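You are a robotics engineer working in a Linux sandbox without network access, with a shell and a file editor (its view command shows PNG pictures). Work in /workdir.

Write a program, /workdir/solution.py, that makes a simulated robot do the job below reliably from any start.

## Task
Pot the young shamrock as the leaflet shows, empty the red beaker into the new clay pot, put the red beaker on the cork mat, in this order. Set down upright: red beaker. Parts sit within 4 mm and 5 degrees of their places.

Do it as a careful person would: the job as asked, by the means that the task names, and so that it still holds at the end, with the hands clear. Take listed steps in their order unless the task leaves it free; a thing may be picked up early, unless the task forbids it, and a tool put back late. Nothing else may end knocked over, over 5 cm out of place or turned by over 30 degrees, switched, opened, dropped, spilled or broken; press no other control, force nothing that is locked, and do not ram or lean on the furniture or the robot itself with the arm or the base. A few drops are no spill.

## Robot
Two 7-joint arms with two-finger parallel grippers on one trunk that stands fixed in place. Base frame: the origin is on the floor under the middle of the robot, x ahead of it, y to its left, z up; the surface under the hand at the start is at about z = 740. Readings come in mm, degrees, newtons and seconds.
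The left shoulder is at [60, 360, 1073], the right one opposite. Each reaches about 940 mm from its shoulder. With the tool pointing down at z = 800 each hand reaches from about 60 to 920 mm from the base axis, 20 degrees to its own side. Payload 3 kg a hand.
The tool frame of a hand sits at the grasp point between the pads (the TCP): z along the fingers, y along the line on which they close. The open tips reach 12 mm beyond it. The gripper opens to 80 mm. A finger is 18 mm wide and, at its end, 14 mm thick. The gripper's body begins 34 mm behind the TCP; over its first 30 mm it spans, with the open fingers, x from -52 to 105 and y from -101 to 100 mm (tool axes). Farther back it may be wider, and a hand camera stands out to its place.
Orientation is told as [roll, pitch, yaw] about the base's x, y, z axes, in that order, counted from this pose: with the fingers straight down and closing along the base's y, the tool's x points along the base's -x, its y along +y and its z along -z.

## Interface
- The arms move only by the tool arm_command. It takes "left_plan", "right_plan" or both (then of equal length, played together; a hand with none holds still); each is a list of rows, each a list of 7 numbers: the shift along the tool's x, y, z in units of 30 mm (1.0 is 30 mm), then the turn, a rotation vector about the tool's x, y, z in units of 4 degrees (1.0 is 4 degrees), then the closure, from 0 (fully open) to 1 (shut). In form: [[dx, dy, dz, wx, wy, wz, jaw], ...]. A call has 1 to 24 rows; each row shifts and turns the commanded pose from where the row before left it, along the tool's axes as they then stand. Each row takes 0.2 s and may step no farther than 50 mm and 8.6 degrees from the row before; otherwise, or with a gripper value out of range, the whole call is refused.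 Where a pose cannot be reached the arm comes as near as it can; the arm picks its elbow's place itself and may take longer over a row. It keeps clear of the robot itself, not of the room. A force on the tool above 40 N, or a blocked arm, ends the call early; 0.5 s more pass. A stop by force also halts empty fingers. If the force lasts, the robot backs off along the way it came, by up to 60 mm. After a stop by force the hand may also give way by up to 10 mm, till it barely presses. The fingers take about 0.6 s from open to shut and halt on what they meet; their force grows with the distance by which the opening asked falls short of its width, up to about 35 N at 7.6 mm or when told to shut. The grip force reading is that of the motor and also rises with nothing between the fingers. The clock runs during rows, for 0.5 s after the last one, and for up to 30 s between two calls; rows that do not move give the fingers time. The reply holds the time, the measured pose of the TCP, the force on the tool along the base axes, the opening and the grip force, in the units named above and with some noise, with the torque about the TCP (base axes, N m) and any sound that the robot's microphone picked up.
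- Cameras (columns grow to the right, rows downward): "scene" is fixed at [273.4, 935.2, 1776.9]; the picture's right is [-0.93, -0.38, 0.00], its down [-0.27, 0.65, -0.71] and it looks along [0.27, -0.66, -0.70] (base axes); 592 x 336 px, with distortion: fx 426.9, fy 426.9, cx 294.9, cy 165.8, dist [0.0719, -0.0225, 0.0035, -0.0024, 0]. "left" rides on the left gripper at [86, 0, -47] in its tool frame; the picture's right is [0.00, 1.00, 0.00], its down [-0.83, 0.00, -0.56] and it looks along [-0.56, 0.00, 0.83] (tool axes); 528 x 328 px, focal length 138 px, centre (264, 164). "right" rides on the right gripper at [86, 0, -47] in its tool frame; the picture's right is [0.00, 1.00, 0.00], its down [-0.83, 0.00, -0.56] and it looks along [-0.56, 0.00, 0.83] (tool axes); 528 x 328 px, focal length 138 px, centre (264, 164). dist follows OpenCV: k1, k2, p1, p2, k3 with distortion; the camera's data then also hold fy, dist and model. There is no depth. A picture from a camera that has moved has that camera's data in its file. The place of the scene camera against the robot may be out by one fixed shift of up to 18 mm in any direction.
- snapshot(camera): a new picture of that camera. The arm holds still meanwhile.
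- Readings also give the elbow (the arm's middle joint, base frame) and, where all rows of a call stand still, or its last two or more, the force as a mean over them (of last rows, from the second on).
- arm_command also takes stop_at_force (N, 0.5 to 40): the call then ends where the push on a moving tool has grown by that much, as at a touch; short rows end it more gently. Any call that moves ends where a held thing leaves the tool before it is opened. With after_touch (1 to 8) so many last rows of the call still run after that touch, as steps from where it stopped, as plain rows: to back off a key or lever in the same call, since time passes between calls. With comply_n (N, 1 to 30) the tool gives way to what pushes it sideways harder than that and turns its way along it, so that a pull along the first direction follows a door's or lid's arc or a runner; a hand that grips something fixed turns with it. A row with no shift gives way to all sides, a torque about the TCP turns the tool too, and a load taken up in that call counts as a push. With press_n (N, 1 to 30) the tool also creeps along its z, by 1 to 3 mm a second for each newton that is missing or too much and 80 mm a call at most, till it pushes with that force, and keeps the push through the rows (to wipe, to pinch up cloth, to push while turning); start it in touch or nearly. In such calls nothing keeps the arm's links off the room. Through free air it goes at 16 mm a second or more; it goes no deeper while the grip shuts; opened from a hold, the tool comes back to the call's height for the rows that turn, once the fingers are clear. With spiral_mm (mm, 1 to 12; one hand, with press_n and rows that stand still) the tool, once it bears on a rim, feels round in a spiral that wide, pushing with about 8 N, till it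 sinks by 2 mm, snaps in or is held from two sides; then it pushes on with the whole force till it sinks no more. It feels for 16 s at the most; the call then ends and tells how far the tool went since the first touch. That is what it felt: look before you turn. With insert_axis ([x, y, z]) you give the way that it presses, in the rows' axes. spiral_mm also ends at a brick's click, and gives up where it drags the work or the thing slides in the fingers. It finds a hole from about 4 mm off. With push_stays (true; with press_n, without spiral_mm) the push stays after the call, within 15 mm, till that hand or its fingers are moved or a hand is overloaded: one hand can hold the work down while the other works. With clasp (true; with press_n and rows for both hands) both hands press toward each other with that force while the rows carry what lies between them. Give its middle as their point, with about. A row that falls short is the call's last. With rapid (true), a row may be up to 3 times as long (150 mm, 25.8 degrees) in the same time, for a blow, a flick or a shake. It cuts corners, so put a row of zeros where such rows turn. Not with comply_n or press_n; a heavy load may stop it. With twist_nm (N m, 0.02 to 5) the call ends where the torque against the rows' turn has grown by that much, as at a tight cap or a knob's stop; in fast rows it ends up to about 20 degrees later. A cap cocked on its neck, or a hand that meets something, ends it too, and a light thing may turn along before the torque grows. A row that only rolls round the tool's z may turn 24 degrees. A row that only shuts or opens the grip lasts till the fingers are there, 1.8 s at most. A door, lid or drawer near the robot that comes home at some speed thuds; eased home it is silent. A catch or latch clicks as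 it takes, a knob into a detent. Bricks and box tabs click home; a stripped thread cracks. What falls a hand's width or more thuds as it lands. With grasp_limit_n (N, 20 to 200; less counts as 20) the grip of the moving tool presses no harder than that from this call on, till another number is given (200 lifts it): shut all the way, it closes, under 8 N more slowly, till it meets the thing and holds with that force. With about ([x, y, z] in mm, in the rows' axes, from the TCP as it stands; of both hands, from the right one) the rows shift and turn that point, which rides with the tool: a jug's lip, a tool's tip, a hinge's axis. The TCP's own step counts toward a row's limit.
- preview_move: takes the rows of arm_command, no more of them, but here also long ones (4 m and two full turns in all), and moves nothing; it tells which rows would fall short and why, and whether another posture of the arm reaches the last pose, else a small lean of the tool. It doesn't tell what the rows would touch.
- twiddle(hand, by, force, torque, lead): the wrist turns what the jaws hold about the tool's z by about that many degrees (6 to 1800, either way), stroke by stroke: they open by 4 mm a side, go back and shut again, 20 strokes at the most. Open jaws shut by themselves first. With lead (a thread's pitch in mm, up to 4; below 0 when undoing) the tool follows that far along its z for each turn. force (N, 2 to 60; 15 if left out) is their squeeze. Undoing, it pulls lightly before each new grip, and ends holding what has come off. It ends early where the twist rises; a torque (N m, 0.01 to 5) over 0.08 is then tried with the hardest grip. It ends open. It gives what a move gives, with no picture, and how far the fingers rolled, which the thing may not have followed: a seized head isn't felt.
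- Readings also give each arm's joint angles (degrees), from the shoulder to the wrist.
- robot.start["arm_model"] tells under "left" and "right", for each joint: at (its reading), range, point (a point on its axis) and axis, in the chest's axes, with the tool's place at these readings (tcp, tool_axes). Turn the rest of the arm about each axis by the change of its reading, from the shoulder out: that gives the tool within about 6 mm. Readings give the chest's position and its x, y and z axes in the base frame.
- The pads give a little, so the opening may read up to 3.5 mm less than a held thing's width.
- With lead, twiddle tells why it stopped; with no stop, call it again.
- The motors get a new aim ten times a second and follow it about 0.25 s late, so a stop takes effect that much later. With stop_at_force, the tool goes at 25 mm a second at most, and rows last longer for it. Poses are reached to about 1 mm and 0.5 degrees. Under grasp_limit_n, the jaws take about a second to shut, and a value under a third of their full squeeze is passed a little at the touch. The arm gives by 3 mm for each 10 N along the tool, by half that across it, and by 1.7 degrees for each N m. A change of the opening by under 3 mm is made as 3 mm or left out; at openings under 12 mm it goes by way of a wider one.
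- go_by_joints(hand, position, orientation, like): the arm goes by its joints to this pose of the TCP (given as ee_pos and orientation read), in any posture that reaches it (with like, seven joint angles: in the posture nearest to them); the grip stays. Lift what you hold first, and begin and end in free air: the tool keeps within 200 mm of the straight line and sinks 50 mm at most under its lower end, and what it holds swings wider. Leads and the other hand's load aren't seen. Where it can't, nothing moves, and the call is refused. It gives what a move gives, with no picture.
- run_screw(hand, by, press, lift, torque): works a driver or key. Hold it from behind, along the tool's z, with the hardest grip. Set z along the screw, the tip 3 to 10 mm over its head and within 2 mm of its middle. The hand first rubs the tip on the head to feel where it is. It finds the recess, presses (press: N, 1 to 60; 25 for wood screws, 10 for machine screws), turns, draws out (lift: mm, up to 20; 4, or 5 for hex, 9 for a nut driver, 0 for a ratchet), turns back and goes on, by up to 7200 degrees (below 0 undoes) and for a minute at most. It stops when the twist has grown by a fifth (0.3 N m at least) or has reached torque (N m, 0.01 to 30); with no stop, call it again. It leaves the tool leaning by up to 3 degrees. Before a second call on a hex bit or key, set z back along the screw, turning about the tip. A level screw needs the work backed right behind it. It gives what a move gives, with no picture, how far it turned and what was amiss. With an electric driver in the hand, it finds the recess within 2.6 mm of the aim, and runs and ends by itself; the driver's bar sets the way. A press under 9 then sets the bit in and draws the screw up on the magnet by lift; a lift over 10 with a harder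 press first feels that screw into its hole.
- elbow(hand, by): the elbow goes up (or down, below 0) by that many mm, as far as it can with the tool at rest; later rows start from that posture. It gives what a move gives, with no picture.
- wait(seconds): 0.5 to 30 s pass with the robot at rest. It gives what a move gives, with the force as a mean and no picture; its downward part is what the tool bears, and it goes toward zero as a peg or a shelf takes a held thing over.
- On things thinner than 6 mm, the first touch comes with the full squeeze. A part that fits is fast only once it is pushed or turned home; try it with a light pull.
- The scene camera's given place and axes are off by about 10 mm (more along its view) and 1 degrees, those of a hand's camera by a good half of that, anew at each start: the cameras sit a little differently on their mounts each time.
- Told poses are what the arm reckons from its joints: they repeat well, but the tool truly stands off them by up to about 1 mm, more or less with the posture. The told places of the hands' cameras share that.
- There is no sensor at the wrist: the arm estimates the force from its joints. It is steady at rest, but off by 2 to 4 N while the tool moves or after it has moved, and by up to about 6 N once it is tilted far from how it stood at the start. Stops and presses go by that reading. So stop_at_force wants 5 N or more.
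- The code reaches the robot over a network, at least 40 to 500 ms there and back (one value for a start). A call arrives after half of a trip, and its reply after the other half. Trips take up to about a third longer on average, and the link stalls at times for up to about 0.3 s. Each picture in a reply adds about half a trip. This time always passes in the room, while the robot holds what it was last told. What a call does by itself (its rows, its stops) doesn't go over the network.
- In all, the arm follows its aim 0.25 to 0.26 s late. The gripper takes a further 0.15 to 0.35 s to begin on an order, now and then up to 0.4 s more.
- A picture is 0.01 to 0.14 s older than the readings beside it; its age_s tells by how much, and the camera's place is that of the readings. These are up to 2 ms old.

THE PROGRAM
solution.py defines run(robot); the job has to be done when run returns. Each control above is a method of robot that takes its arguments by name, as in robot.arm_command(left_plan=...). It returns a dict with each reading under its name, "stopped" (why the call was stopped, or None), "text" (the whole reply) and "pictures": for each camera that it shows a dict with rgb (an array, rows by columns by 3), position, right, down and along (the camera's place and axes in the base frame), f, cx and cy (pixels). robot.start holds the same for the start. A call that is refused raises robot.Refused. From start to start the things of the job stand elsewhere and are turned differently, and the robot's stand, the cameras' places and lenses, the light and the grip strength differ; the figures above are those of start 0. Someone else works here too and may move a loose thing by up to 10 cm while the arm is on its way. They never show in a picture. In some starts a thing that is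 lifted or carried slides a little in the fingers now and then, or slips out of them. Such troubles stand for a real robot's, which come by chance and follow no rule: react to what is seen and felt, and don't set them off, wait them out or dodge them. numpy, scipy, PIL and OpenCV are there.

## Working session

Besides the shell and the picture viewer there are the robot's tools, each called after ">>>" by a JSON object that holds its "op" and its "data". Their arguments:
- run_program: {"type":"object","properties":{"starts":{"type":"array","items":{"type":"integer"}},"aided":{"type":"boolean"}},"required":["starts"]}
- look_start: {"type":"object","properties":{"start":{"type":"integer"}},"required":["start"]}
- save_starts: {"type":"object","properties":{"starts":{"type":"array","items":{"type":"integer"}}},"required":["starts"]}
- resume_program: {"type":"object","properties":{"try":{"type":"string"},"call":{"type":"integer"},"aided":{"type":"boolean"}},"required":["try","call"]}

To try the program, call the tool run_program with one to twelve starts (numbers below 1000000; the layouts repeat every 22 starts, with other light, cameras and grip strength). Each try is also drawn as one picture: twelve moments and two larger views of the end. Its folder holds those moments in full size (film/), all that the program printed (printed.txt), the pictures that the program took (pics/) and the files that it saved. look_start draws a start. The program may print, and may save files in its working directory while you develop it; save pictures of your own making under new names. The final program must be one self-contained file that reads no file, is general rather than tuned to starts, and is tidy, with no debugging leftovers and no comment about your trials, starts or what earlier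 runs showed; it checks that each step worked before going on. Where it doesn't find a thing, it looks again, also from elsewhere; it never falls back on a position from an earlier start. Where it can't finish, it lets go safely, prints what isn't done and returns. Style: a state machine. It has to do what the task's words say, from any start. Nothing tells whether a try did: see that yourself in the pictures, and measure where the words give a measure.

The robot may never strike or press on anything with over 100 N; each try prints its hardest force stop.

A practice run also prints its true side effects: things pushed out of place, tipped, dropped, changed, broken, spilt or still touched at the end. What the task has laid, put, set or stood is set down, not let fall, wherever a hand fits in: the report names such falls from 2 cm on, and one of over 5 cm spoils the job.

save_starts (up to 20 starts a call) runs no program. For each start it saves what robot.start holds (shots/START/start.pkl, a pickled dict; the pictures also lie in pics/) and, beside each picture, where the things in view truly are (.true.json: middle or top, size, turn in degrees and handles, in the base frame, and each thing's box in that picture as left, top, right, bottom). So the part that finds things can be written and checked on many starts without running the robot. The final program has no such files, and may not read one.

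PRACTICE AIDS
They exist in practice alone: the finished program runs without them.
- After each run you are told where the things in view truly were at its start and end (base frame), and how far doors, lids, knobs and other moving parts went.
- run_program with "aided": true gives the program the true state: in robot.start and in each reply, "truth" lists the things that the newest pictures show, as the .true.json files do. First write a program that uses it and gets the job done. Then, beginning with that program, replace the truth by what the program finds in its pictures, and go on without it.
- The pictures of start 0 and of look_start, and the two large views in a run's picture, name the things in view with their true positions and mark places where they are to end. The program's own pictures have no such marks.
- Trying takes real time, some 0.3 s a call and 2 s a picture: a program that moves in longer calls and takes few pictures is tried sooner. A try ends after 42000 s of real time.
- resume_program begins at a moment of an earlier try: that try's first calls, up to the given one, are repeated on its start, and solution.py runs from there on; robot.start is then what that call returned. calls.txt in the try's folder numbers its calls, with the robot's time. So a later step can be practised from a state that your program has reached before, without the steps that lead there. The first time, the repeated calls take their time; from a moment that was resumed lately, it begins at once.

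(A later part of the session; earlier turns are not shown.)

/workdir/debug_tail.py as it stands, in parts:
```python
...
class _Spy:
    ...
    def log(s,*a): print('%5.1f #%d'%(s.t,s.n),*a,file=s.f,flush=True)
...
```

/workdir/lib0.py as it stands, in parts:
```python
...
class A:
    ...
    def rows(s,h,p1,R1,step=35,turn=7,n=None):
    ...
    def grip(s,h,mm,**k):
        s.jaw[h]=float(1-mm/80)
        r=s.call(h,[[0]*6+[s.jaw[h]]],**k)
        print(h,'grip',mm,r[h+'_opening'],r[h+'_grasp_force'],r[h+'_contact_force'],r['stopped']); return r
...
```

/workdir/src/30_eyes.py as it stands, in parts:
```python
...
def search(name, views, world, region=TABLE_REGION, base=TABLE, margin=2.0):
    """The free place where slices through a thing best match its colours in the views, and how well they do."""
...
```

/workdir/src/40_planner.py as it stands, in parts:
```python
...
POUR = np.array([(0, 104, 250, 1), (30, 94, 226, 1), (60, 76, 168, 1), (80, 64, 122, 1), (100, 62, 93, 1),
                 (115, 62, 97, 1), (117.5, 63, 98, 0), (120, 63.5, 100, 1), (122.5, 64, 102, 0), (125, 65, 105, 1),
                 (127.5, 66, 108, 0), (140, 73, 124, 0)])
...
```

>>> {"op": "run_program", "data": {"starts": [308,309,310,311,314,315], "aided": true}}

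```text
start 308: the program ran to its end; ended at 691 s after 355 calls; force stops 0; side effects: none; picture: runs/108_start308/film.png
truly, at the start (base frame, mm): wooden pot stand middle [799.0, -62.0, 750.0], turned -110.0 degrees; yellow name label middle [611.0, -185.0, 769.0], turned -66.0 degrees; glazed saucer middle [638.0, 170.0, 753.0], turned -9.0 degrees; new clay pot middle [815.0, 155.0, 783.0], turned -90.0 degrees; drainage disc middle [842.0, 308.0, 746.0], turned -101.0 degrees; coir disc middle [613.0, 445.0, 747.0], turned 102.0 degrees; young shamrock middle [736.0, -259.0, 763.0], turned -36.0 degrees; red beaker middle [878.0, -312.0, 810.0], turned -62.0 degrees; cork mat top [658.0, -388.0, 745.0], turned 8.0 degrees; fourth young leaf tuft middle [711.0, -267.0, 836.0], turned to 0.0 degrees (shut -45.0, open 60.0); third young leaf tuft middle [720.0, -239.0, 838.0], turned to 0.0 degrees (shut -45.0, open 60.0); fifth young leaf tuft middle [735.0, -287.0, 834.0], turned to 0.0 degrees (shut -45.0, open 60.0); second young leaf tuft middle [752.0, -237.0, 834.0], turned to 0.0 degrees (shut -45.0, open 60.0); first young leaf tuft middle [764.0, -270.0, 830.0], turned to 0.0 degrees (shut -45.0, open 60.0); little label block middle [611.0, -185.0, 750.0], turned -66.0 degrees; cork mat middle [658.0, -388.0, 743.0], turned 8.0 degrees
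truly, at the end (base frame, mm): wooden pot stand middle [799.0, -60.0, 750.0], turned -123.0 degrees; yellow name label middle [726.0, -13.0, 769.0], turned -123.0 degrees; glazed saucer middle [813.0, -70.0, 759.0], turned -24.0 degrees; new clay pot middle [812.0, -69.0, 795.0], turned -90.0 degrees; young shamrock middle [812.0, -69.0, 807.0], turned -3.0 degrees; red beaker middle [659.0, -389.0, 816.0], turned -102.0 degrees; cork mat top [658.0, -388.0, 745.0], turned 8.0 degrees
truly, parts that move: fourth young leaf tuft turns from -45 (shut) to 60 (open) degrees: 0 at the start, -12.2 to 0 on the way, -0.6 at the end; third young leaf tuft turns from -45 (shut) to 60 (open) degrees: 0 at the start, -1.1 to 0 on the way, -0.6 at the end; fifth young leaf tuft turns from -45 (shut) to 60 (open) degrees: 0 at the start, 0 to 0 on the way, 0 at the end; second young leaf tuft turns from -45 (shut) to 60 (open) degrees: 0 at the start, -20.8 to 0 on the way, -0.5 at the end; first young leaf tuft turns from -45 (shut) to 60 (open) degrees: 0 at the start, 0 to 0.7 on the way, 0.5 at the end

start 309: the program ran to its end; ended at 593 s after 268 calls; force stops 0; side effects: none; picture: runs/108_start309/film.png
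truly, at the start (base frame, mm): wooden pot stand middle [815.0, -55.0, 750.0], turned -97.0 degrees; yellow name label middle [632.0, -222.0, 769.0], turned -104.0 degrees; glazed saucer middle [592.0, 110.0, 753.0], turned 177.0 degrees; new clay pot middle [826.0, 201.0, 783.0], turned -81.0 degrees; drainage disc middle [592.0, 292.0, 746.0], turned -47.0 degrees; coir disc middle [780.0, 340.0, 747.0], turned 86.0 degrees; young shamrock middle [804.0, -223.0, 763.0], turned 8.0 degrees; red beaker middle [842.0, -348.0, 810.0], turned -130.0 degrees; cork mat top [652.0, -360.0, 745.0], turned 30.0 degrees; third young leaf tuft middle [779.0, -219.0, 838.0], turned to 0.0 degrees (shut -45.0, open 60.0); fourth young leaf tuft middle [791.0, -246.0, 836.0], turned to 0.0 degrees (shut -45.0, open 60.0); little label block middle [632.0, -222.0, 750.0], turned -104.0 degrees; cork mat middle [652.0, -360.0, 743.0], turned 30.0 degrees; second young leaf tuft middle [800.0, -196.0, 834.0], turned to 0.0 degrees (shut -45.0, open 60.0); fifth young leaf tuft middle [823.0, -243.0, 834.0], turned to 0.0 degrees (shut -45.0, open 60.0)
truly, at the end (base frame, mm): wooden pot stand middle [787.0, -69.0, 750.0], turned -97.0 degrees; yellow name label middle [700.0, -58.0, 769.0], turned -97.0 degrees; glazed saucer middle [803.0, -72.0, 759.0], turned 171.0 degrees; new clay pot middle [804.0, -72.0, 795.0], turned -92.0 degrees; young shamrock middle [805.0, -73.0, 807.0], turned 9.0 degrees; red beaker middle [653.0, -360.0, 816.0], turned 125.0 degrees; cork mat top [652.0, -360.0, 745.0], turned 30.0 degrees
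truly, parts that move: third young leaf tuft turns from -45 (shut) to 60 (open) degrees: 0 at the start, 0 to 0.1 on the way, 0.1 at the end; fourth young leaf tuft turns from -45 (shut) to 60 (open) degrees: 0 at the start, -11.7 to 0 on the way, -0.6 at the end; second young leaf tuft turns from -45 (shut) to 60 (open) degrees: 0 at the start, -21.6 to 0 on the way, -0.5 at the end; fifth young leaf tuft turns from -45 (shut) to 60 (open) degrees: 0 at the start, 0 to 0.1 on the way, 0.1 at the end; first young leaf tuft turns from -45 (shut) to 60 (open) degrees: 0 at the start, 0 to 0 on the way, 0 at the end

start 310: the program ran to its end; ended at 650 s after 302 calls; force stops 0; side effects: none; picture: runs/108_start310/film.png
truly, at the start (base frame, mm): wooden pot stand middle [787.0, 32.0, 750.0], turned 7.0 degrees; yellow name label middle [623.0, -75.0, 769.0], turned -109.0 degrees; glazed saucer middle [629.0, 288.0, 753.0], turned 36.0 degrees; new clay pot middle [857.0, 389.0, 783.0], turned 113.0 degrees; drainage disc middle [569.0, 468.0, 746.0], turned 135.0 degrees; coir disc middle [691.0, 504.0, 747.0], turned -70.0 degrees; young shamrock middle [805.0, -151.0, 763.0], turned 12.0 degrees; red beaker middle [783.0, -391.0, 810.0], turned 35.0 degrees; cork mat top [647.0, -246.0, 745.0], turned -43.0 degrees; third young leaf tuft middle [780.0, -150.0, 838.0], turned to 0.0 degrees (shut -45.0, open 60.0); fourth young leaf tuft middle [794.0, -176.0, 836.0], turned to 0.0 degrees (shut -45.0, open 60.0); little label block middle [623.0, -75.0, 750.0], turned -109.0 degrees; second young leaf tuft middle [799.0, -124.0, 834.0], turned to 0.0 degrees (shut -45.0, open 60.0)
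truly, at the end (base frame, mm): wooden pot stand middle [787.0, 32.0, 750.0], turned 7.0 degrees; yellow name label middle [798.0, -54.0, 769.0], turned 6.0 degrees; glazed saucer middle [786.0, 48.0, 759.0], turned 45.0 degrees; new clay pot middle [786.0, 48.0, 795.0], turned 105.0 degrees; coir disc middle [786.0, 47.0, 777.0], turned -105.0 degrees; young shamrock middle [785.0, 48.0, 807.0], turned 22.0 degrees; red beaker middle [646.0, -247.0, 816.0], turned 38.0 degrees; cork mat top [647.0, -247.0, 745.0], turned -43.0 degrees
truly, parts that move: third young leaf tuft turns from -45 (shut) to 60 (open) degrees: 0 at the start, 0 to 0.1 on the way, 0.1 at the end; fourth young leaf tuft turns from -45 (shut) to 60 (open) degrees: 0 at the start, -11.7 to 0 on the way, -0.6 at the end; second young leaf tuft turns from -45 (shut) to 60 (open) degrees: 0 at the start, -21.4 to 0 on the way, -0.6 at the end; first young leaf tuft turns from -45 (shut) to 60 (open) degrees: 0 at the start, 0 to 0 on the way, 0 at the end; fifth young leaf tuft turns from -45 (shut) to 60 (open) degrees: 0 at the start, 0 to 0 on the way, -0 at the end

start 311: the program ran to its end; ended at 574 s after 278 calls; force stops 0; side effects: none; picture: runs/108_start311/film.png
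truly, at the start (base frame, mm): wooden pot stand middle [741.0, 20.0, 750.0], turned -89.0 degrees; yellow name label middle [632.0, -127.0, 769.0], turned -100.0 degrees; glazed saucer middle [639.0, 271.0, 753.0], turned -81.0 degrees; new clay pot middle [852.0, 247.0, 783.0], turned -76.0 degrees; drainage disc middle [782.0, 441.0, 746.0], turned -102.0 degrees; coir disc middle [615.0, 434.0, 747.0], turned 7.0 degrees; young shamrock middle [670.0, -422.0, 763.0], turned 180.0 degrees; red beaker middle [753.0, -165.0, 810.0], turned 157.0 degrees; cork mat top [625.0, -265.0, 745.0], turned -118.0 degrees; fifth young leaf tuft middle [655.0, -400.0, 834.0], turned to 0.0 degrees (shut -45.0, open 60.0); fourth young leaf tuft middle [686.0, -401.0, 836.0], turned to 0.0 degrees (shut -45.0, open 60.0); third young leaf tuft middle [695.0, -429.0, 838.0], turned to 0.0 degrees (shut -45.0, open 60.0); first young leaf tuft middle [642.0, -430.0, 830.0], turned to 0.0 degrees (shut -45.0, open 60.0); second young leaf tuft middle [670.0, -450.0, 834.0], turned to 0.0 degrees (shut -45.0, open 60.0); cork mat middle [625.0, -265.0, 743.0], turned -118.0 degrees; little label block middle [632.0, -127.0, 750.0], turned -100.0 degrees
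truly, at the end (base frame, mm): wooden pot stand middle [741.0, 20.0, 750.0], turned -89.0 degrees; yellow name label middle [654.0, 18.0, 769.0], turned -89.0 degrees; glazed saucer middle [757.0, 21.0, 759.0], turned -124.0 degrees; new clay pot middle [757.0, 22.0, 795.0], turned -70.0 degrees; young shamrock middle [758.0, 22.0, 807.0], turned 124.0 degrees; red beaker middle [619.0, -257.0, 816.0], turned 10.0 degrees; cork mat top [625.0, -265.0, 745.0], turned -118.0 degrees
truly, parts that move: fifth young leaf tuft turns from -45 (shut) to 60 (open) degrees: 0 at the start, -0.7 to 0 on the way, -0.7 at the end; fourth young leaf tuft turns from -45 (shut) to 60 (open) degrees: 0 at the start, -12.3 to 0 on the way, -0.6 at the end; third young leaf tuft turns from -45 (shut) to 60 (open) degrees: 0 at the start, -0.6 to 0 on the way, -0.4 at the end; first young leaf tuft turns from -45 (shut) to 60 (open) degrees: 0 at the start, 0 to 0.1 on the way, 0.1 at the end; second young leaf tuft turns from -45 (shut) to 60 (open) degrees: 0 at the start, -21.1 to 0 on the way, -0.6 at the end
beaker: 10 mm off its place

start 314: the program ran to its end; ended at 706 s after 357 calls; force stops 0; side effects: none; picture: runs/108_start314/film.png
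truly, at the start (base frame, mm): wooden pot stand middle [777.0, -128.0, 750.0], turned 170.0 degrees; yellow name label middle [591.0, -256.0, 769.0], turned -67.0 degrees; glazed saucer middle [579.0, 125.0, 753.0], turned 49.0 degrees; new clay pot middle [823.0, 127.0, 783.0], turned -66.0 degrees; drainage disc middle [587.0, -81.0, 746.0], turned -30.0 degrees; coir disc middle [802.0, 365.0, 747.0], turned -135.0 degrees; young shamrock middle [851.0, -303.0, 763.0], turned -164.0 degrees; red beaker middle [774.0, -474.0, 810.0], turned 117.0 degrees; cork mat top [608.0, -420.0, 745.0], turned -1.0 degrees; little label block middle [591.0, -256.0, 750.0], turned -67.0 degrees; cork mat middle [608.0, -420.0, 743.0], turned -1.0 degrees
truly, at the end (base frame, mm): wooden pot stand middle [778.0, -129.0, 750.0], turned -177.0 degrees; yellow name label middle [775.0, -41.0, 769.0], turned -177.0 degrees; glazed saucer middle [779.0, -144.0, 759.0], turned 38.0 degrees; new clay pot middle [781.0, -146.0, 795.0], turned -77.0 degrees; young shamrock middle [780.0, -146.0, 807.0], turned -143.0 degrees; red beaker middle [608.0, -420.0, 816.0], turned 101.0 degrees; cork mat top [608.0, -420.0, 745.0], turned -1.0 degrees; cork mat middle [608.0, -420.0, 743.0], turned -1.0 degrees
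truly, parts that move: fifth young leaf tuft turns from -45 (shut) to 60 (open) degrees: 0 at the start, -28 to 0 on the way, -0.5 at the end; fourth young leaf tuft turns from -45 (shut) to 60 (open) degrees: 0 at the start, 0 to 0 on the way, -0 at the end; first young leaf tuft turns from -45 (shut) to 60 (open) degrees: 0 at the start, -0.8 to 0 on the way, -0.6 at the end; third young leaf tuft turns from -45 (shut) to 60 (open) degrees: 0 at the start, 0 to 0 on the way, 0 at the end; second young leaf tuft turns from -45 (shut) to 60 (open) degrees: 0 at the start, -18.2 to 0 on the way, -0.5 at the end

start 315: the program ran to its end; ended at 546 s after 269 calls; force stops 0; side effects: none; picture: runs/108_start315/film.png
truly, at the start (base frame, mm): wooden pot stand middle [790.0, 17.0, 750.0], turned -84.0 degrees; yellow name label middle [616.0, -98.0, 769.0], turned -112.0 degrees; glazed saucer middle [758.0, 406.0, 753.0], turned 171.0 degrees; new clay pot middle [734.0, 223.0, 783.0], turned -177.0 degrees; drainage disc middle [604.0, 92.0, 746.0], turned 88.0 degrees; coir disc middle [615.0, 495.0, 747.0], turned -107.0 degrees; young shamrock middle [840.0, -154.0, 763.0], turned 45.0 degrees; red beaker middle [663.0, -397.0, 810.0], turned 152.0 degrees; cork mat top [588.0, -211.0, 745.0], turned 91.0 degrees; third young leaf tuft middle [818.0, -166.0, 838.0], turned to 0.0 degrees (shut -45.0, open 60.0); second young leaf tuft middle [820.0, -135.0, 834.0], turned to 0.0 degrees (shut -45.0, open 60.0); fourth young leaf tuft middle [844.0, -180.0, 836.0], turned to 0.0 degrees (shut -45.0, open 60.0); cork mat middle [588.0, -211.0, 743.0], turned 91.0 degrees; fifth young leaf tuft middle [867.0, -159.0, 834.0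], turned to 0.0 degrees (shut -45.0, open 60.0); first young leaf tuft middle [854.0, -128.0, 830.0], turned to 0.0 degrees (shut -45.0, open 60.0); little label block middle [616.0, -98.0, 750.0], turned -112.0 degrees
truly, at the end (base frame, mm): wooden pot stand middle [764.0, 31.0, 750.0], turned -84.0 degrees; yellow name label middle [677.0, 21.0, 769.0], turned -84.0 degrees; glazed saucer middle [778.0, 32.0, 759.0], turned 147.0 degrees; new clay pot middle [779.0, 32.0, 795.0], turned 101.0 degrees; young shamrock middle [782.0, 33.0, 807.0], turned 52.0 degrees; red beaker middle [590.0, -212.0, 816.0], turned -177.0 degrees; cork mat top [588.0, -211.0, 745.0], turned 91.0 degrees
truly, parts that move: third young leaf tuft turns from -45 (shut) to 60 (open) degrees: 0 at the start, -0.1 to 0 on the way, -0.1 at the end; second young leaf tuft turns from -45 (shut) to 60 (open) degrees: 0 at the start, -21.8 to 0 on the way, -0.5 at the end; fourth young leaf tuft turns from -45 (shut) to 60 (open) degrees: 0 at the start, -11.3 to 0 on the way, -0.4 at the end; fifth young leaf tuft turns from -45 (shut) to 60 (open) degrees: 0 at the start, 0 to 0 on the way, 0 at the end; first young leaf tuft turns from -45 (shut) to 60 (open) degrees: 0 at the start, -0.7 to 0 on the way, -0.7 at the end
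```

```bash
cd /workdir; cat > sm.sh <<'EOF'
#!/bin/bash
# sm.sh RUN : condensed summary
for d in runs/$1_start*; do echo "== $d"; 
grep -E "choose" $d/log.txt | sed -E 's/.*== ([a-z]{3})[a-z ]*: ([a-z]{3})[a-z ]* (l|r)[a-z]* grip([0-9]+) cost([0-9]+) (A?).*/\1:\2\6/' | sed -E 's/^([a-z]{3}):\1/\1/' | tr '\n' ' '; echo
grep -E "NUDGE|POUR |MOVED|->.*(recover|divert)|False|END|Error|left the tool|heard|REFUSED|FAILED" $d/log.txt | grep -vE "MOVED (drainage|coir) disc .* -(1[0-9]|2[0-9]|3[0-9])\.\] yaw" | sed -E 's/TRUEMISS //g; s/ tilt0//g; s/ e\([^)]*\)//g' | cut -c1-${2:-175}
done
EOF
chmod +x sm.sh; ./sm.sh 108
```

```text
== runs/108_start308
sau:staA sau pot draA dra coiA coi coi:shaA coi:lab sha lab soi:bea 
394.1 #220    MOVED coir disc [810.0, -69.0, 777.0] [3. 0. 0.] yaw -1.0 tilt 0 arm_command tcp [-10.  -4.  44.] -> [-8. -2. 44.]
398.3 #222 NUDGE coir disc (2.9,-2.2) z771 > (-0.1,0.6) z771 way 3.7 az 134 divert (0.5,-0.2) z752
542.1 #303 POUR (270, -60, 65) az -94 plant-rel 269 (1.0,-1.0) z784
586.0 #317 POUR (70, 60, 30) az 68 plant-rel 71 (1.0,-1.0) z784
691.0 #355 END todo [] [] sauc (0.8,1.2) z746 pot (0.5,-0.2) z752 drai (1.6,-1.9) z759 coir (-0.1,0.6) z771 sham (0.5,-0.2) z784 labe (0.3,0.7) z747 beak (0.9,-1.1) z746
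== runs/108_start309
sau:staA sau pot dra coi coi sha lab soi:bea 
233.5 #117    MOVED coir disc [780.0, 340.0, 747.0] [59. 15.  0.] yaw -5.0 tilt 0 arm_command tcp [-350.  140.  373.] -> [ 8. 26. 51.]
233.5 #118    MOVED coir disc [839.0, 355.0, 747.0] [26.  7.  0.] yaw 1.0 tilt 0 snapshot tcp [-51.  11.  51.] -> [-839. -355. -747.]
233.5 #118 confirm v37 coir disc False s0.00/95 
233.5 #118 approach -> recover 
238.3 #121 examine v38 coir disc False s0.00/87 
369.5 #185    MOVED stand [790.0, -69.0, 750.0] [-3.  0.  0.] yaw 0.0 tilt 0 arm_command tcp [-87.  10.  46.] -> [-90.  10.  35.]
369.5 #185    MOVED saucer [806.0, -72.0, 759.0] [-3.  0.  0.] yaw 0.0 tilt 0 arm_command tcp [-103.   13.   36.] -> [-106.   12.   26.]
369.5 #185    MOVED drainage disc [805.0, -73.0, 765.0] [-3.  0.  0.] yaw 0.0 tilt 0 arm_command tcp [-102.   14.   30.] -> [-105.   14.   20.]
441.7 #219 POUR (260, -60, 65) az -92 plant-rel 259 (1.8,2.4) z784
485.1 #231 POUR (60, 60, 30) az 70 plant-rel 61 (1.8,2.4) z784
593.3 #268 END todo [] [] sauc (1.0,0.2) z746 pot (0.9,1.2) z752 drai (2.1,-0.6) z759 coir (2.8,2.5) z771 sham (1.8,2.4) z784 labe (-0.3,-0.2) z747 beak (0.9,-0.5) z746
== runs/108_start310
sau pot dra coi coi:lab sha lab soi:bea soi:bea 
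271.0 #134 NUDGE coir disc (0.6,-3.0) z771 > (-0.2,-0.9) z771 way 4.1 az 90 divert (1.0,0.0) z752
423.6 #213 POUR (260, -60, 65) az -79 plant-rel 259 (-0.0,0.1) z784
460.4 #222 carry -> divert 
532.8 #262 POUR (60, 60, 65) az 83 plant-rel 61 (-0.0,0.1) z784
650.2 #302 END todo [] [] sauc (1.0,0.0) z746 pot (1.0,0.0) z752 drai (-0.0,0.1) z759 coir (0.8,-1.0) z771 sham (-0.0,0.1) z784 labe (0.4,0.8) z747 beak (-0.7,-0.7) z746
== runs/108_start311
sau pot dra coi sha lab soi:bea 
358.5 #182 POUR (130, -90, 65) az -106 plant-rel 130 (-1.7,1.0) z784
402.9 #194 POUR (310, 60, 30) az 75 plant-rel 311 (-1.7,1.0) z784
534.6 #257    MOVED beaker [623.0, -261.0, 818.0] [-4.  4. -2.] yaw 0.0 tilt 0 arm_command tcp [ -1.   2. -12.] -> [ -2.   2. -12.]
574.0 #278 END todo [] ['beaker: 10 mm off its place'] sauc (-0.7,0.0) z746 pot (-1.7,0.0) z752 drai (0.3,-1.0) z759 coir (-0.7,3.0) z771 sham (-1.7,1.0) z784 labe (0.5,0.5) z
== runs/108_start314
sau:staA sau pot dra dra:lab coiA coi coi:lab sha lab soi:bea 
254.3 #137 NUDGE drainage disc (1.8,-0.1) z759 > (-0.2,0.0) z759 way 3.6 az 177 divert (-2.1,1.1) z752
402.0 #216    MOVED coir disc [777.0, -146.0, 777.0] [4. 0. 0.] yaw 0.0 tilt 0 arm_command tcp [-11.   2.  45.] -> [-7.  1. 45.]
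406.2 #218 NUDGE coir disc (2.9,0.9) z771 > (-2.1,1.1) z771 way 4.1 az 177 divert (-2.1,1.1) z752
555.0 #305 POUR (50, -60, 65) az -93 plant-rel 50 (-0.1,2.0) z784
597.7 #317 POUR (190, 60, 48) az 49 plant-rel 192 (-0.1,2.0) z784
705.7 #357 END todo [] [] sauc (-0.2,-1.0) z746 pot (-2.1,1.1) z752 drai (-1.2,0.1) z759 coir (-3.2,0.2) z771 sham (-1.1,1.1) z784 labe (-1.6,-0.5) z747 beak (0.0,0.0) z746
== runs/108_start315
sau:staA sau:potA sau pot dra coi sha lab soi:bea 
399.8 #220 POUR (220, -60, 65) az -89 plant-rel 219 (-0.3,0.1) z784
440.9 #232 POUR (30, 60, 30) az 83 plant-rel 31 (-0.2,1.1) z784
545.8 #269 END todo [] [] sauc (0.5,-2.0) z746 pot (0.6,-1.0) z752 drai (-0.3,0.1) z759 coir (-1.0,3.2) z771 sham (-0.1,2.1) z784 labe (0.9,-0.1) z747 beak (-1.0,-2.0) z746
```

```bash
cd /workdir && for s in 309 314 315 311; do echo == $s; grep -E "judge|REL (coir|sham)|POURED|examine v[0-9]+ (coir|drain)" runs/108_start$s/log.txt | grep -vE "judge (saucer|stand|beaker)" | sed -E 's/TRUEMISS //g; s/ tilt0//g' | cut -c1-140; done; echo; sed -n '/choose == label/,/judge label/p' runs/108_start309/log.txt | cut -c1-170 | grep -v MOVED | tail -12
```

```text
== 309
168.5 #88 judge pot (2.0,0.4) z752 todo 7  
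222.1 #114 examine v36 drainage disc True s0.88/3600 e(0.5,0.2,-0.5) 
222.1 #114 judge drainage disc (2.1,-0.6) z759 todo 6  
238.3 #121 examine v38 coir disc False s0.00/87 e(-84.2,-22.7,-1.0) 
243.7 #125 judge coir disc (-436.9,5.9) z740 todo 6  
273.5 #142 REL coir g10 o53.4 t9 2.6 -0.3 1.0 > 3.4 -0.9 -24.0
284.7 #147 examine v46 coir disc True s0.98/87 e(0.1,-1.1,0.0) 
284.7 #147 judge coir disc (1.9,1.4) z771 todo 5  
318.4 #166 REL sham g2 o34.4 t1 -0.7 1.4 1.0 > -0.9 0.5 0.0
323.4 #168 judge shamrock (1.9,1.4) z784 todo 4  
381.0 #192 judge label (-0.3,-0.2) z747 todo 3  
478.1 #228 POURED (1.8,2.4) z784 (2.8,2.5) z771 (0.9,1.2) z752
548.3 #245 POURED (1.8,2.4) z784 (2.8,2.5) z771 (0.9,1.2) z752
== 314
159.5 #89 judge pot (-2.1,1.1) z752 todo 7  
214.1 #116 examine v35 drainage disc True s0.78/3600 e(0.3,-0.6,-0.5) 
214.1 #116 judge drainage disc (1.8,-0.1) z759 todo 7  
276.8 #150 examine v44 drainage disc True s0.81/3600 e(0.6,-0.2,-0.5) 
276.8 #150 judge label (194.4,204.5) z747 todo 6  
316.8 #169 REL coir g1 o53.4 t0 -1.0 -0.3 1.0 > -1.0 -0.3 1.0
318.4 #171 examine v50 coir disc True s1.00/98 e(1.3,0.3,-1.0) 
318.4 #171 judge coir disc (183.7,-294.0) z740 todo 6  
354.0 #190 REL coir g1 o53.4 t9 2.7 -0.7 1.0 > 4.6 -1.2 -16.0
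365.0 #195 examine v56 coir disc True s0.95/91 e(-0.0,0.3,0.0) 
365.0 #195 judge coir disc (2.9,0.9) z771 todo 6  
427.3 #229 examine v65 coir disc True s0.97/93 e(0.6,0.4,0.0) 
427.3 #229 judge label (194.4,204.5) z747 todo 5  
462.8 #253 REL sham g0 o34.8 t3 1.3 -0.1 1.0 > 1.3 -0.1 0.0
469.9 #258 judge shamrock (-0.1,2.0) z784 todo 4  
507.0 #280 judge label (-1.6,-0.5) z747 todo 3  
590.2 #314 POURED (-0.1,2.0) z784 (-2.2,0.1) z771 (-2.1,1.1) z752
660.2 #331 POURED (-1.1,1.1) z784 (-3.2,0.2) z771 (-2.1,1.1) z752
== 315
132.8 #64 judge pot (-243.9,-136.2) z740 todo 9  
194.7 #102 judge pot (0.6,-1.0) z752 todo 7  
239.7 #126 examine v41 drainage disc True s0.86/3600 e(-0.3,-0.5,-0.5) 
239.7 #126 judge drainage disc (-0.4,-0.9) z759 todo 6  
277.1 #146 REL coir g1 o53.3 t9 1.2 1.2 0.0 > -0.2 2.9 -16.0
287.7 #151 examine v47 coir disc True s0.94/96 e(-1.1,-0.7,0.0) 
287.7 #151 judge coir disc (-1.1,2.2) z771 todo 5  
325.1 #173 REL sham g2 o34.6 t0 -0.4 -0.2 1.0 > -0.4 -0.2 0.0
329.9 #175 judge shamrock (-0.3,0.1) z784 todo 4  
358.0 #195 judge label (0.9,-0.1) z747 todo 3  
434.9 #229 POURED (-0.2,1.1) z784 (-1.1,2.2) z771 (0.6,-1.0) z752
501.9 #246 POURED (-0.1,2.1) z784 (-1.0,3.2) z771 (0.6,-1.0) z752
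== 311
122.2 #64 judge pot (-1.7,0.0) z752 todo 7  
171.4 #88 examine v30 drainage disc True s0.86/3600 e(1.5,1.1,-0.5) 
171.4 #88 judge drainage disc (0.2,-2.0) z759 todo 6  
212.6 #108 REL coir g1 o53.6 t9 -0.2 -0.7 -1.0 > -1.1 -0.3 -16.0
223.4 #113 examine v36 coir disc True s0.99/96 e(0.7,1.8,0.0) 
223.4 #113 judge coir disc (0.3,2.0) z771 todo 5  
263.4 #133 REL sham g2 o34.1 t4 -1.2 -0.0 1.0 > -1.2 -0.0 0.0
266.0 #135 judge shamrock (-1.7,0.0) z784 todo 4  
298.7 #155 judge label (0.5,0.5) z747 todo 3  
395.5 #191 POURED (-1.7,1.0) z784 (0.3,2.0) z771 (-1.7,0.0) z752
466.6 #208 POURED (-1.7,1.0) z784 (-0.7,3.0) z771 (-1.7,0.0) z752

336.0 #174 confirm v54 label True s1.00/115 e(-0.3,-0.6,-0.3 y1) 
338.8 #176 confirm v55 label True s1.00/80 e(-0.7,-0.3,-0.3 y1) 
343.9 #180 weigh_up v56 True o56.0 priore(-1.0,-0.7,-0.5 y-0) s0.93/112 e(-0.5,-0.7,-1.1 y-0 t1/0) 
343.9 #180 grasp open 56.0 -> carry intool [-0.9  0.5 -0.1] 
346.9 #182 weigh_up v57 True o56.0 priore(-0.2,-0.9,-0.9 y-0 t1/1) s0.96/112 e(0.4,-0.9,-1.3 y-0 t1/1) 
346.9 #182 confirm v57 stand True s1.00/180 e(-0.8,-0.9,0.1 y-0) 
351.0 #184    STOP arm_command stopped in row 9 (left hand): the force on the tool changed by as much as was asked; the c
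373.3 #187 REL labe g0 o56.0 t0 2.3 -0.3 0.3 > 2.5 0.7 0.3
373.3 #187 set_down -> check goal z747 TRUEMISS (-0.3,-0.2) z747 tilt0 
381.0 #192 confirm v58 stand True s1.00/158 e(0.2,-0.7,0.1 y-0) 
381.0 #192 examine v58 label True s0.96/53 e(-0.2,-1.2,-0.3 y-0) 
381.0 #192 judge label TRUEMISS (-0.3,-0.2) z747 tilt0 todo 3  
```

```bash
cd /workdir && sed -n '/POUR (310/,$p' runs/108_start311/log.txt | sed -E 's/TRUEMISS //g; s/ tilt0//g' | cut -c1-150 | tail -42
```

```text
402.9 #194 POUR (310, 60, 30) az 75 plant-rel 311 e(0.5,-0.3,-0.8) e(0.1,-0.8,-1.1) (-1.7,1.0) z784
466.6 #208 weigh_up v61 True o53.9 priore(0.2,-0.7,-1.1) s0.86/59 e(0.3,-0.7,-1.1) 
466.6 #208 POURED (-1.7,1.0) z784 (-0.7,3.0) z771 (-1.7,0.0) z752
472.3 #210 weigh_up v62 True o53.9 priore(-0.6,-0.3,-1.2 t1/1) s0.73/59 e(0.7,-2.3,0.6 t3/1) 
474.2 #212 weigh_up v63 True o53.9 priore(1.1,-2.5,1.0 t0/3) s0.66/53 e(2.0,-3.7,2.4 t2/3) 
476.1 #214 weigh_up v64 True o53.9 priore(2.1,-3.4,2.7 t0/5) s0.69/52 e(2.3,-3.7,3.0 t0/5) 
480.5 #216    STOP arm_command stopped in row 10 (right hand): the force on the tool changed by as much as was asked; the
482.1 #217 set_down -> carry goal z745 (-2.6,-3.6) z765 tilt5 
483.3 #219 weigh_up v65 True o53.9 priore(2.0,-3.7,2.4 t0/5) s0.73/45 e(1.8,-3.3,2.2 t0/5) 
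487.1 #221    STOP arm_command stopped in row 7 (right hand): the force on the tool changed by as much as was asked; the 
488.7 #222 set_down -> carry goal z745 (-2.6,-3.6) z764 tilt5 
489.9 #224 weigh_up v66 True o53.9 priore(2.1,-4.1,2.4 t0/5) s0.68/44 e(2.1,-4.1,2.6 t0/5) 
493.7 #226    STOP arm_command stopped in row 7 (right hand): the force on the tool changed by as much as was asked; the 
495.3 #227 set_down -> carry goal z745 (-2.1,-4.5) z765 tilt5 
496.5 #229 weigh_up v67 True o53.9 priore(2.2,-4.0,2.0 t0/5) s0.70/43 e(2.2,-4.1,2.1 t0/5) 
500.3 #231    STOP arm_command stopped in row 7 (right hand): the force on the tool changed by as much as was asked; the 
501.8 #232 set_down -> carry goal z745 (-1.7,-3.2) z765 tilt5 
503.0 #234 weigh_up v68 True o53.9 priore(2.5,-3.5,1.8 t0/5) s0.71/42 e(2.4,-3.5,1.8 t0/5) 
506.8 #236    STOP arm_command stopped in row 7 (right hand): the force on the tool changed by as much as was asked; the 
508.4 #237 set_down -> carry goal z745 (-2.6,-3.6) z765 tilt5 
509.6 #239 weigh_up v69 True o53.9 priore(2.0,-3.3,1.8 t0/5) s0.76/42 e(1.8,-3.0,1.6 t0/5) 
513.4 #241    STOP arm_command stopped in row 7 (right hand): the force on the tool changed by as much as was asked; the 
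515.0 #242 set_down -> carry goal z745 (-1.7,-3.2) z765 tilt4 
516.2 #244 weigh_up v70 True o53.9 priore(2.4,-3.2,1.7 t0/4) s0.66/41 e(2.1,-2.9,1.4 t0/4) 
520.0 #246    STOP arm_command stopped in row 7 (right hand): the force on the tool changed by as much as was asked; the 
521.6 #247 set_down -> carry goal z745 (-1.2,-4.1) z765 tilt4 
522.9 #249 weigh_up v71 True o53.9 priore(1.7,-3.4,1.3 t0/4) s0.76/42 e(1.7,-3.5,1.5 t0/4) 
526.7 #251    STOP arm_command stopped in row 7 (right hand): the force on the tool changed by as much as was asked; the 
528.3 #252 set_down -> carry goal z745 (-1.2,-4.1) z765 tilt4 
529.5 #254 weigh_up v72 True o53.6 priore(1.6,-3.9,1.3 t0/4) s0.70/40 e(1.6,-3.8,1.3 t0/4) 
533.3 #256    STOP arm_command stopped in row 7 (right hand): the force on the tool changed by as much as was asked; the 
534.6 #257    MOVED beaker [623.0, -261.0, 818.0] [-4.  4. -2.] yaw 0.0 tilt 0 arm_command tcp [ -1.   2. -12.] -> [ -2.   2. -12.]
539.3 #260 REL beak g0 o53.6 t4 -4.2 -0.4 3.1 > -9.7 0.9 1.1
539.3 #260 set_down -> check goal z745 (-4.2,-9.1) z746 
547.3 #265 confirm v73 mat True s0.83/115 e(0.1,0.2,-0.5 y0) 
547.3 #265 examine v73 beaker True s0.87/94 e(0.3,0.1,-1.1) 
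547.3 #265 judge beaker (-4.2,-9.1) z746 todo 0 ['beaker: 10 mm off its place'] 
574.0 #278 END todo [] ['beaker: 10 mm off its place'] sauc (-0.7,0.0) z746 pot (-1.7,0.0) z752 drai (0.3,-1.0) z759 coir (-0.7,3.0) z771 sham (-1.7,1
```

```bash
cd /workdir && python3 show.py 108_start311 cols=2 k=1 61:beak 62:beak 63:beak 66:beak
```

```text
(no output)
```

View /workdir/tmp/a.png

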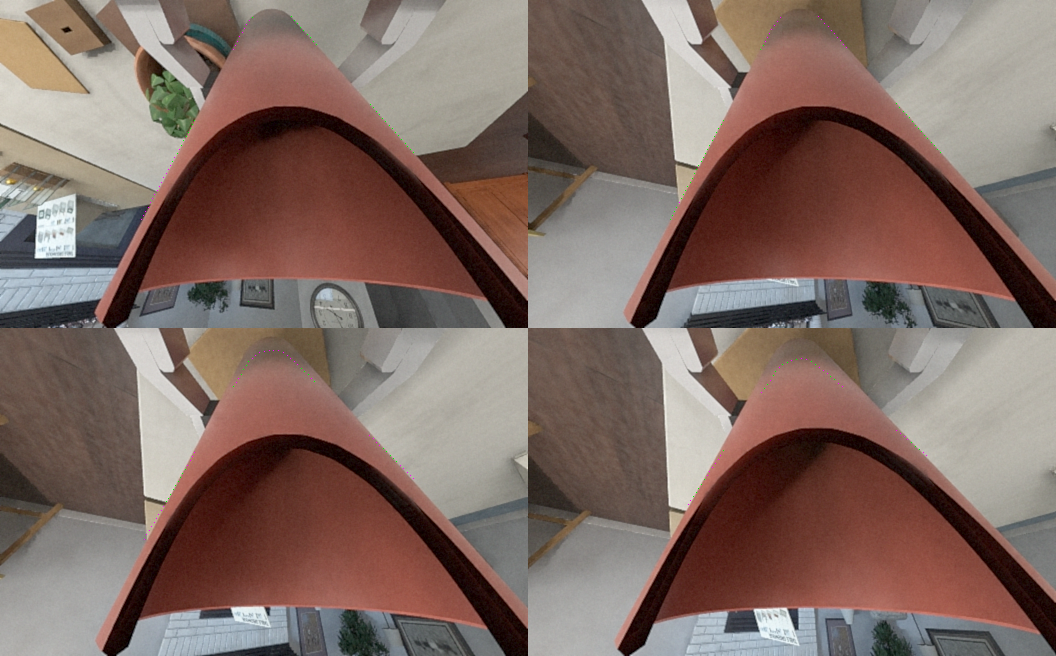

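```bash
cd /workdir && cat > /tmp/wb.py <<'EOF'
import re,glob,sys,numpy as np
name=sys.argv[1]; rows=[]
for f in sorted(glob.glob('/workdir/runs/*/log.txt')):
    r=f.split('/')[-2]
    if int(r[:3])<int(sys.argv[2]): continue
    cur=None
    for l in open(f):
        m=re.search(r'choose == [a-z ]+: ([a-z ]+?) (left|right)',l)
        if m: cur=m.group(1); first=True
        m=re.search(r'weigh_up v(\d+) True o[\d.]+ priore\(([^)]*)\) s([\d.]+)/(\d+) e\(([^)]*)\)',l)
        if m and cur==name:
            g=lambda s:[float(x) for x in s.split()[0].split(',')]
            t=lambda s:(lambda k:abs(int(k.group(1))-int(k.group(2))) if k else 0)(re.search(r't(\d+)/(\d+)',s))
            rows.append((r,int(m.group(1)),first,np.linalg.norm(g(m.group(2))),t(m.group(2)),float(m.group(3)),int(m.group(4)),np.linalg.norm(g(m.group(5))),t(m.group(5)))); first=False
A=np.array([r[3:] for r in rows]); print(len(rows),'prior err',np.percentile(A[:,0],[50,90,99]).round(1),'post',np.percentile(A[:,4],[50,90,99]).round(1),'support',np.percentile(A[:,2],[1,10,50]).round(2),'count',np.percentile(A[:,3],[1,10,50]))
seen=set()
for r in rows:
    if (r[3]>float(sys.argv[3]) or r[7]>float(sys.argv[3]) or r[4]>2 or r[8]>2) and sum(s[0]==r[0] for s in seen)<2: seen.add(r); print(r[0],'v%d'%r[1],'first' if r[2] else '','prior %.1f t%d s%.2f/%d post %.1f t%d'%r[3:])
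EOF
python3 /tmp/wb.py beaker 77 2.6
```

```text
172 prior err [1.1 2.8 5.3] post [1.2 2.8 5.2] support [0.   0.79 0.91] count [  0.  59. 139.]
081_start2 v65  prior 3.1 t1 s0.93/137 post 2.9 t1
081_start2 v66  prior 2.9 t2 s0.87/131 post 3.0 t1
085_start10 v82  prior 2.8 t1 s0.95/150 post 3.0 t1
085_start10 v83  prior 0.9 t3 s0.98/169 post 3.0 t0
085_start6 v77  prior 2.6 t0 s0.88/133 post 2.7 t0
087_start14 v82 first prior 1.0 t3 s0.99/155 post 1.5 t1
087_start15 v70 first prior 1.7 t0 s0.93/137 post 2.6 t1
087_start15 v71  prior 2.7 t1 s0.95/132 post 2.5 t0
095_start236 v88 first prior 5.5 t1 s0.95/162 post 0.9 t0
095_start236 v90  prior 5.9 t4 s0.96/174 post 1.5 t1
095_start239 v96 first prior 0.4 t0 s0.93/137 post 2.9 t0
095_start239 v97  prior 2.8 t0 s0.88/139 post 2.8 t0
095_start241 v86  prior 5.1 t3 s0.88/179 post 0.4 t1
108_start311 v63  prior 2.9 t3 s0.66/53 post 4.8 t1
108_start311 v64  prior 4.8 t5 s0.69/52 post 5.3 t5
```

```bash
cd /workdir && cat >> /tmp/wb.py <<'EOF'
if len(sys.argv)>4:
    for r in rows:
        if .3<r[5]<.8 and not (r[0]=='108_start311' and r[1]>64): print('  LOW',r[0],'v%d'%r[1],'first' if r[2] else '','prior %.1f t%d s%.2f/%d post %.1f t%d'%r[3:])
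EOF
for n in beaker saucer pot shamrock label "coir disc" "drainage disc" stand; do echo $n; python3 /tmp/wb.py "$n" 77 99 1 | grep -E "LOW|prior err" | head -9; done
```

```text
beaker
172 prior err [1.1 2.8 5.3] post [1.2 2.8 5.2] support [0.   0.79 0.91] count [  0.  59. 139.]
  LOW 095_start223 v58 first prior 1.2 t0 s0.79/117 post 0.8 t0
  LOW 108_start310 v68  prior 0.9 t1 s0.74/137 post 0.7 t1
  LOW 108_start310 v69  prior 0.6 t1 s0.78/124 post 0.6 t1
  LOW 108_start311 v62  prior 1.4 t0 s0.73/59 post 2.5 t2
  LOW 108_start311 v63  prior 2.9 t3 s0.66/53 post 4.8 t1
  LOW 108_start311 v64  prior 4.8 t5 s0.69/52 post 5.3 t5
saucer
79 prior err [1.8 4.  9.7] post [1.  1.7 3.5] support [0.8  0.85 0.92] count [186.78 188.8  191.  ]
  LOW 085_start7 v15 first prior 2.2 t2 s0.77/191 post 1.4 t0
pot
81 prior err [ 1.5  3.6 11.3] post [1.1 2.1 2.5] support [0.68 0.84 0.92] count [186.6 202.  222. ]
  LOW 081_start3 v22  prior 2.0 t1 s0.77/222 post 1.3 t1
  LOW 095_start239 v21 first prior 1.4 t1 s0.70/222 post 2.2 t1
  LOW 095_start239 v22  prior 1.7 t0 s0.68/221 post 1.5 t0
  LOW 095_start239 v23  prior 2.1 t1 s0.68/222 post 2.0 t1
  LOW 106_start0 v21 first prior 3.8 t1 s0.76/221 post 1.4 t0
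shamrock
84 prior err [1.5 4.2 4.9] post [1.1 1.7 2.9] support [0.61 0.73 0.89] count [65.83 68.3  71.  ]
  LOW 081_start5 v67 first prior 4.2 t4 s0.73/70 post 1.1 t4
  LOW 081_start5 v69  prior 1.2 t4 s0.76/70 post 0.7 t3
  LOW 085_start10 v46 first prior 4.2 t6 s0.62/66 post 1.4 t6
  LOW 085_start10 v47  prior 1.2 t6 s0.59/66 post 3.8 t7
  LOW 085_start6 v57  prior 0.5 t1 s0.68/73 post 0.5 t1
  LOW 085_start6 v58  prior 0.8 t1 s0.78/72 post 0.7 t1
  LOW 085_start9 v48  prior 0.8 t3 s0.71/69 post 0.8 t3
  LOW 087_start13 v53  prior 1.4 t1 s0.69/71 post 1.7 t0
label
88 prior err [1.1 1.7 2.9] post [1.1 1.8 2.6] support [0.71 0.84 0.94] count [ 90.  96. 126.]
  LOW 085_start6 v63 first prior 1.6 t0 s0.74/131 post 2.0 t1
  LOW 085_start6 v64  prior 1.3 t1 s0.72/132 post 0.8 t0
  LOW 095_start236 v67  prior 1.7 t1 s0.67/117 post 1.6 t1
  LOW 108_start315 v57 first prior 1.6 t0 s0.75/136 post 1.4 t0
coir disc
104 prior err [1.1 2.  6.3] post [1.  2.  5.2] support [0.62 0.92 1.  ] count [ 87.15  99.   109.  ]
  LOW 081_start0 v38  prior 6.4 t2 s0.54/112 post 7.0 t2
  LOW 081_start0 v39  prior 6.8 t2 s0.62/112 post 5.3 t2
  LOW 081_start2 v35  prior 3.2 t1 s0.65/105 post 1.1 t1
  LOW 081_start2 v36  prior 1.1 t1 s0.71/104 post 1.2 t1
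  LOW 108_start308 v55  prior 0.9 t0 s0.74/114 post 0.9 t0
drainage disc
102 prior err [1.1 1.9 2.9] post [1.1 1.9 2.9] support [0.   0.44 0.96] count [ 92.03  97.1  106.5 ]
  LOW 081_start0 v32  prior 0.8 t0 s0.56/95 post 0.8 t0
  LOW 081_start1 v31 first prior 0.2 t0 s0.37/101 post 1.1 t0
  LOW 081_start1 v32  prior 0.5 t0 s0.53/103 post 1.0 t0
  LOW 081_start2 v29  prior 1.3 t0 s0.53/103 post 0.9 t0
  LOW 081_start4 v28 first prior 0.9 t0 s0.70/115 post 1.3 t0
  LOW 081_start5 v43  prior 0.4 t0 s0.79/120 post 0.7 t0
  LOW 081_start5 v48 first prior 1.2 t0 s0.64/97 post 1.0 t0
  LOW 085_start8 v28  prior 1.7 t0 s0.57/104 post 1.6 t0
stand
15 prior err [0.9 1.6 2.1] post [1.1 1.8 1.9] support [0.83 0.89 0.96] count [138.14 140.2  151.  ]
```

```bash
cd /workdir && cat > /tmp/rs.py <<'EOF'
import re,glob,sys,numpy as np
R={'coir':[],'drai':[],'sham':[],'pot':[]}
for f in sorted(glob.glob('/workdir/runs/*/log.txt')):
    r=f.split('/')[-2]
    if int(r[:3])<int(sys.argv[1]): continue
    for l in open(f):
        m=re.search(r'REL (coir|drai|sham|pot) g(\d+) o[\d.]+ t(\d+) (\S+) (\S+) (\S+) > (\S+) (\S+) (\S+)',l)
        if m:
            v=list(map(float,m.groups()[1:]))
            if m.group(1) in('sham','pot') or v[-1]<-8: R[m.group(1)].append(v+[int(r[:3])])
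for k,A in R.items():
    A=np.array(A); print(k,len(A),'pre mean',A[:,2:4].mean(0).round(1),'sd',A[:,2:4].std(0).round(1),'shift mean',(A[:,5:7]-A[:,2:4]).mean(0).round(1),'sd',(A[:,5:7]-A[:,2:4]).std(0).round(1),'post',A[:,5:7].mean(0).round(1),A[:,5:7].std(0).round(1))
    if k in('coir','drai'):
        for g in sorted(set(A[:,0]//2)):
            B=A[A[:,0]//2==g]; print('   lean',(0,7,-7,14,-14,19,25,31)[int(g)],len(B),'drop',B[:,7].mean().round(),'pre',B[:,2:4].mean(0).round(1),B[:,2:4].std(0).round(1),'shift',(B[:,5:7]-B[:,2:4]).mean(0).round(1),(B[:,5:7]-B[:,2:4]).std(0).round(1))
EOF
python3 /tmp/rs.py 87; grep -h "REL coir.*-[12][0-9]\.0$" runs/{095,106,108}*/log.txt | cut -c12-70 | tr '\n' '|'
```

```text
coir 19 pre mean [ 1.4 -0.2] sd [1. 1.] shift mean [ 0.5 -0.1] sd [1.3 0.9] post [ 1.9 -0.4] [2.  1.2]
   lean 0 11 drop -16.0 pre [ 1.3 -0.5] [1.1 1.1] shift [0.2 0.2] [1.4 0.9]
   lean -7 5 drop -19.0 pre [ 1.1 -0. ] [0.6 0.9] shift [ 0.9 -0.4] [1.1 0.6]
   lean -14 2 drop -22.0 pre [1.8 0.4] [0.1 0.4] shift [ 1.8 -1. ] [0.2 0.8]
   lean 19 1 drop -24.0 pre [ 2.6 -0.3] [0. 0.] shift [ 0.8 -0.6] [0. 0.]
drai 22 pre mean [ 0.4 -0.4] sd [0.8 0.8] shift mean [-0.5  0.2] sd [1.4 0.8] post [-0.1 -0.2] [1.9 1.2]
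   lean 0 14 drop -28.0 pre [ 0.3 -0.4] [1.  0.6] shift [-0.5  0.3] [1.4 0.7]
   lean 7 1 drop -32.0 pre [ 1.3 -1.3] [0. 0.] shift [-2.3  1.7] [0. 0.]
   lean -7 5 drop -31.0 pre [0.3 0.3] [0.3 0.5] shift [ 0.4 -0.2] [1.4 0.7]
   lean 14 1 drop -36.0 pre [ 0.  -1.9] [0. 0.] shift [-1.   0.1] [0. 0.]
   lean -14 1 drop -36.0 pre [ 1.  -1.5] [0. 0.] shift [-2.2 -0.1] [0. 0.]
sham 22 pre mean [-0.1  0.4] sd [0.9 0.8] shift mean [-0.1 -0.1] sd [0.7 0.8] post [-0.2  0.3] [1.1 0.6]
pot 24 pre mean [-0.3  0.2] sd [0.5 0.8] shift mean [ 0.1 -0.2] sd [0.4 0.8] post [-0.1  0. ] [0.6 1.2]
REL coir g5 o53.3 t9 1.9 0.2 0.0 > 3.1 -0.6 -20.0|REL coir g8 o53.2 t9 1.9 0.8 2.0 > 3.9 0.5 -22.0|REL coir g1 o53.7 t9 0.1 -0.8 -1.0 > -0.3 0.5 -16.0|REL coir g1 o53.2 t9 1.9 -0.2 0.0 > 3.9 -0.5 -16.0|REL coir g0 o53.6 t9 3.6 -3.2 -1.0 > 5.6 -2.3 -18.0|REL coir g1 o53.3 t9 1.6 -0.2 0.0 > 0.5 0.8 -16.0|REL coir g5 o53.1 t9 0.7 -1.2 0.0 > 2.7 -0.8 -18.0|REL coir g5 o53.3 t9 1.2 -0.9 0.0 > 3.1 -1.5 -20.0|REL coir g10 o53.4 t9 2.6 -0.3 1.0 > 3.4 -0.9 -24.0|REL coir g1 o53.3 t9 0.8 -0.2 1.0 > -0.5 -1.7 -16.0|REL coir g1 o53.6 t9 -0.2 -0.7 -1.0 > -1.1 -0.3 -16.0|REL coir g1 o53.4 t9 2.7 -0.7 1.0 > 4.6 -1.2 -16.0|REL coir g1 o53.3 t9 1.2 1.2 0.0 > -0.2 2.9 -16.0|
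```

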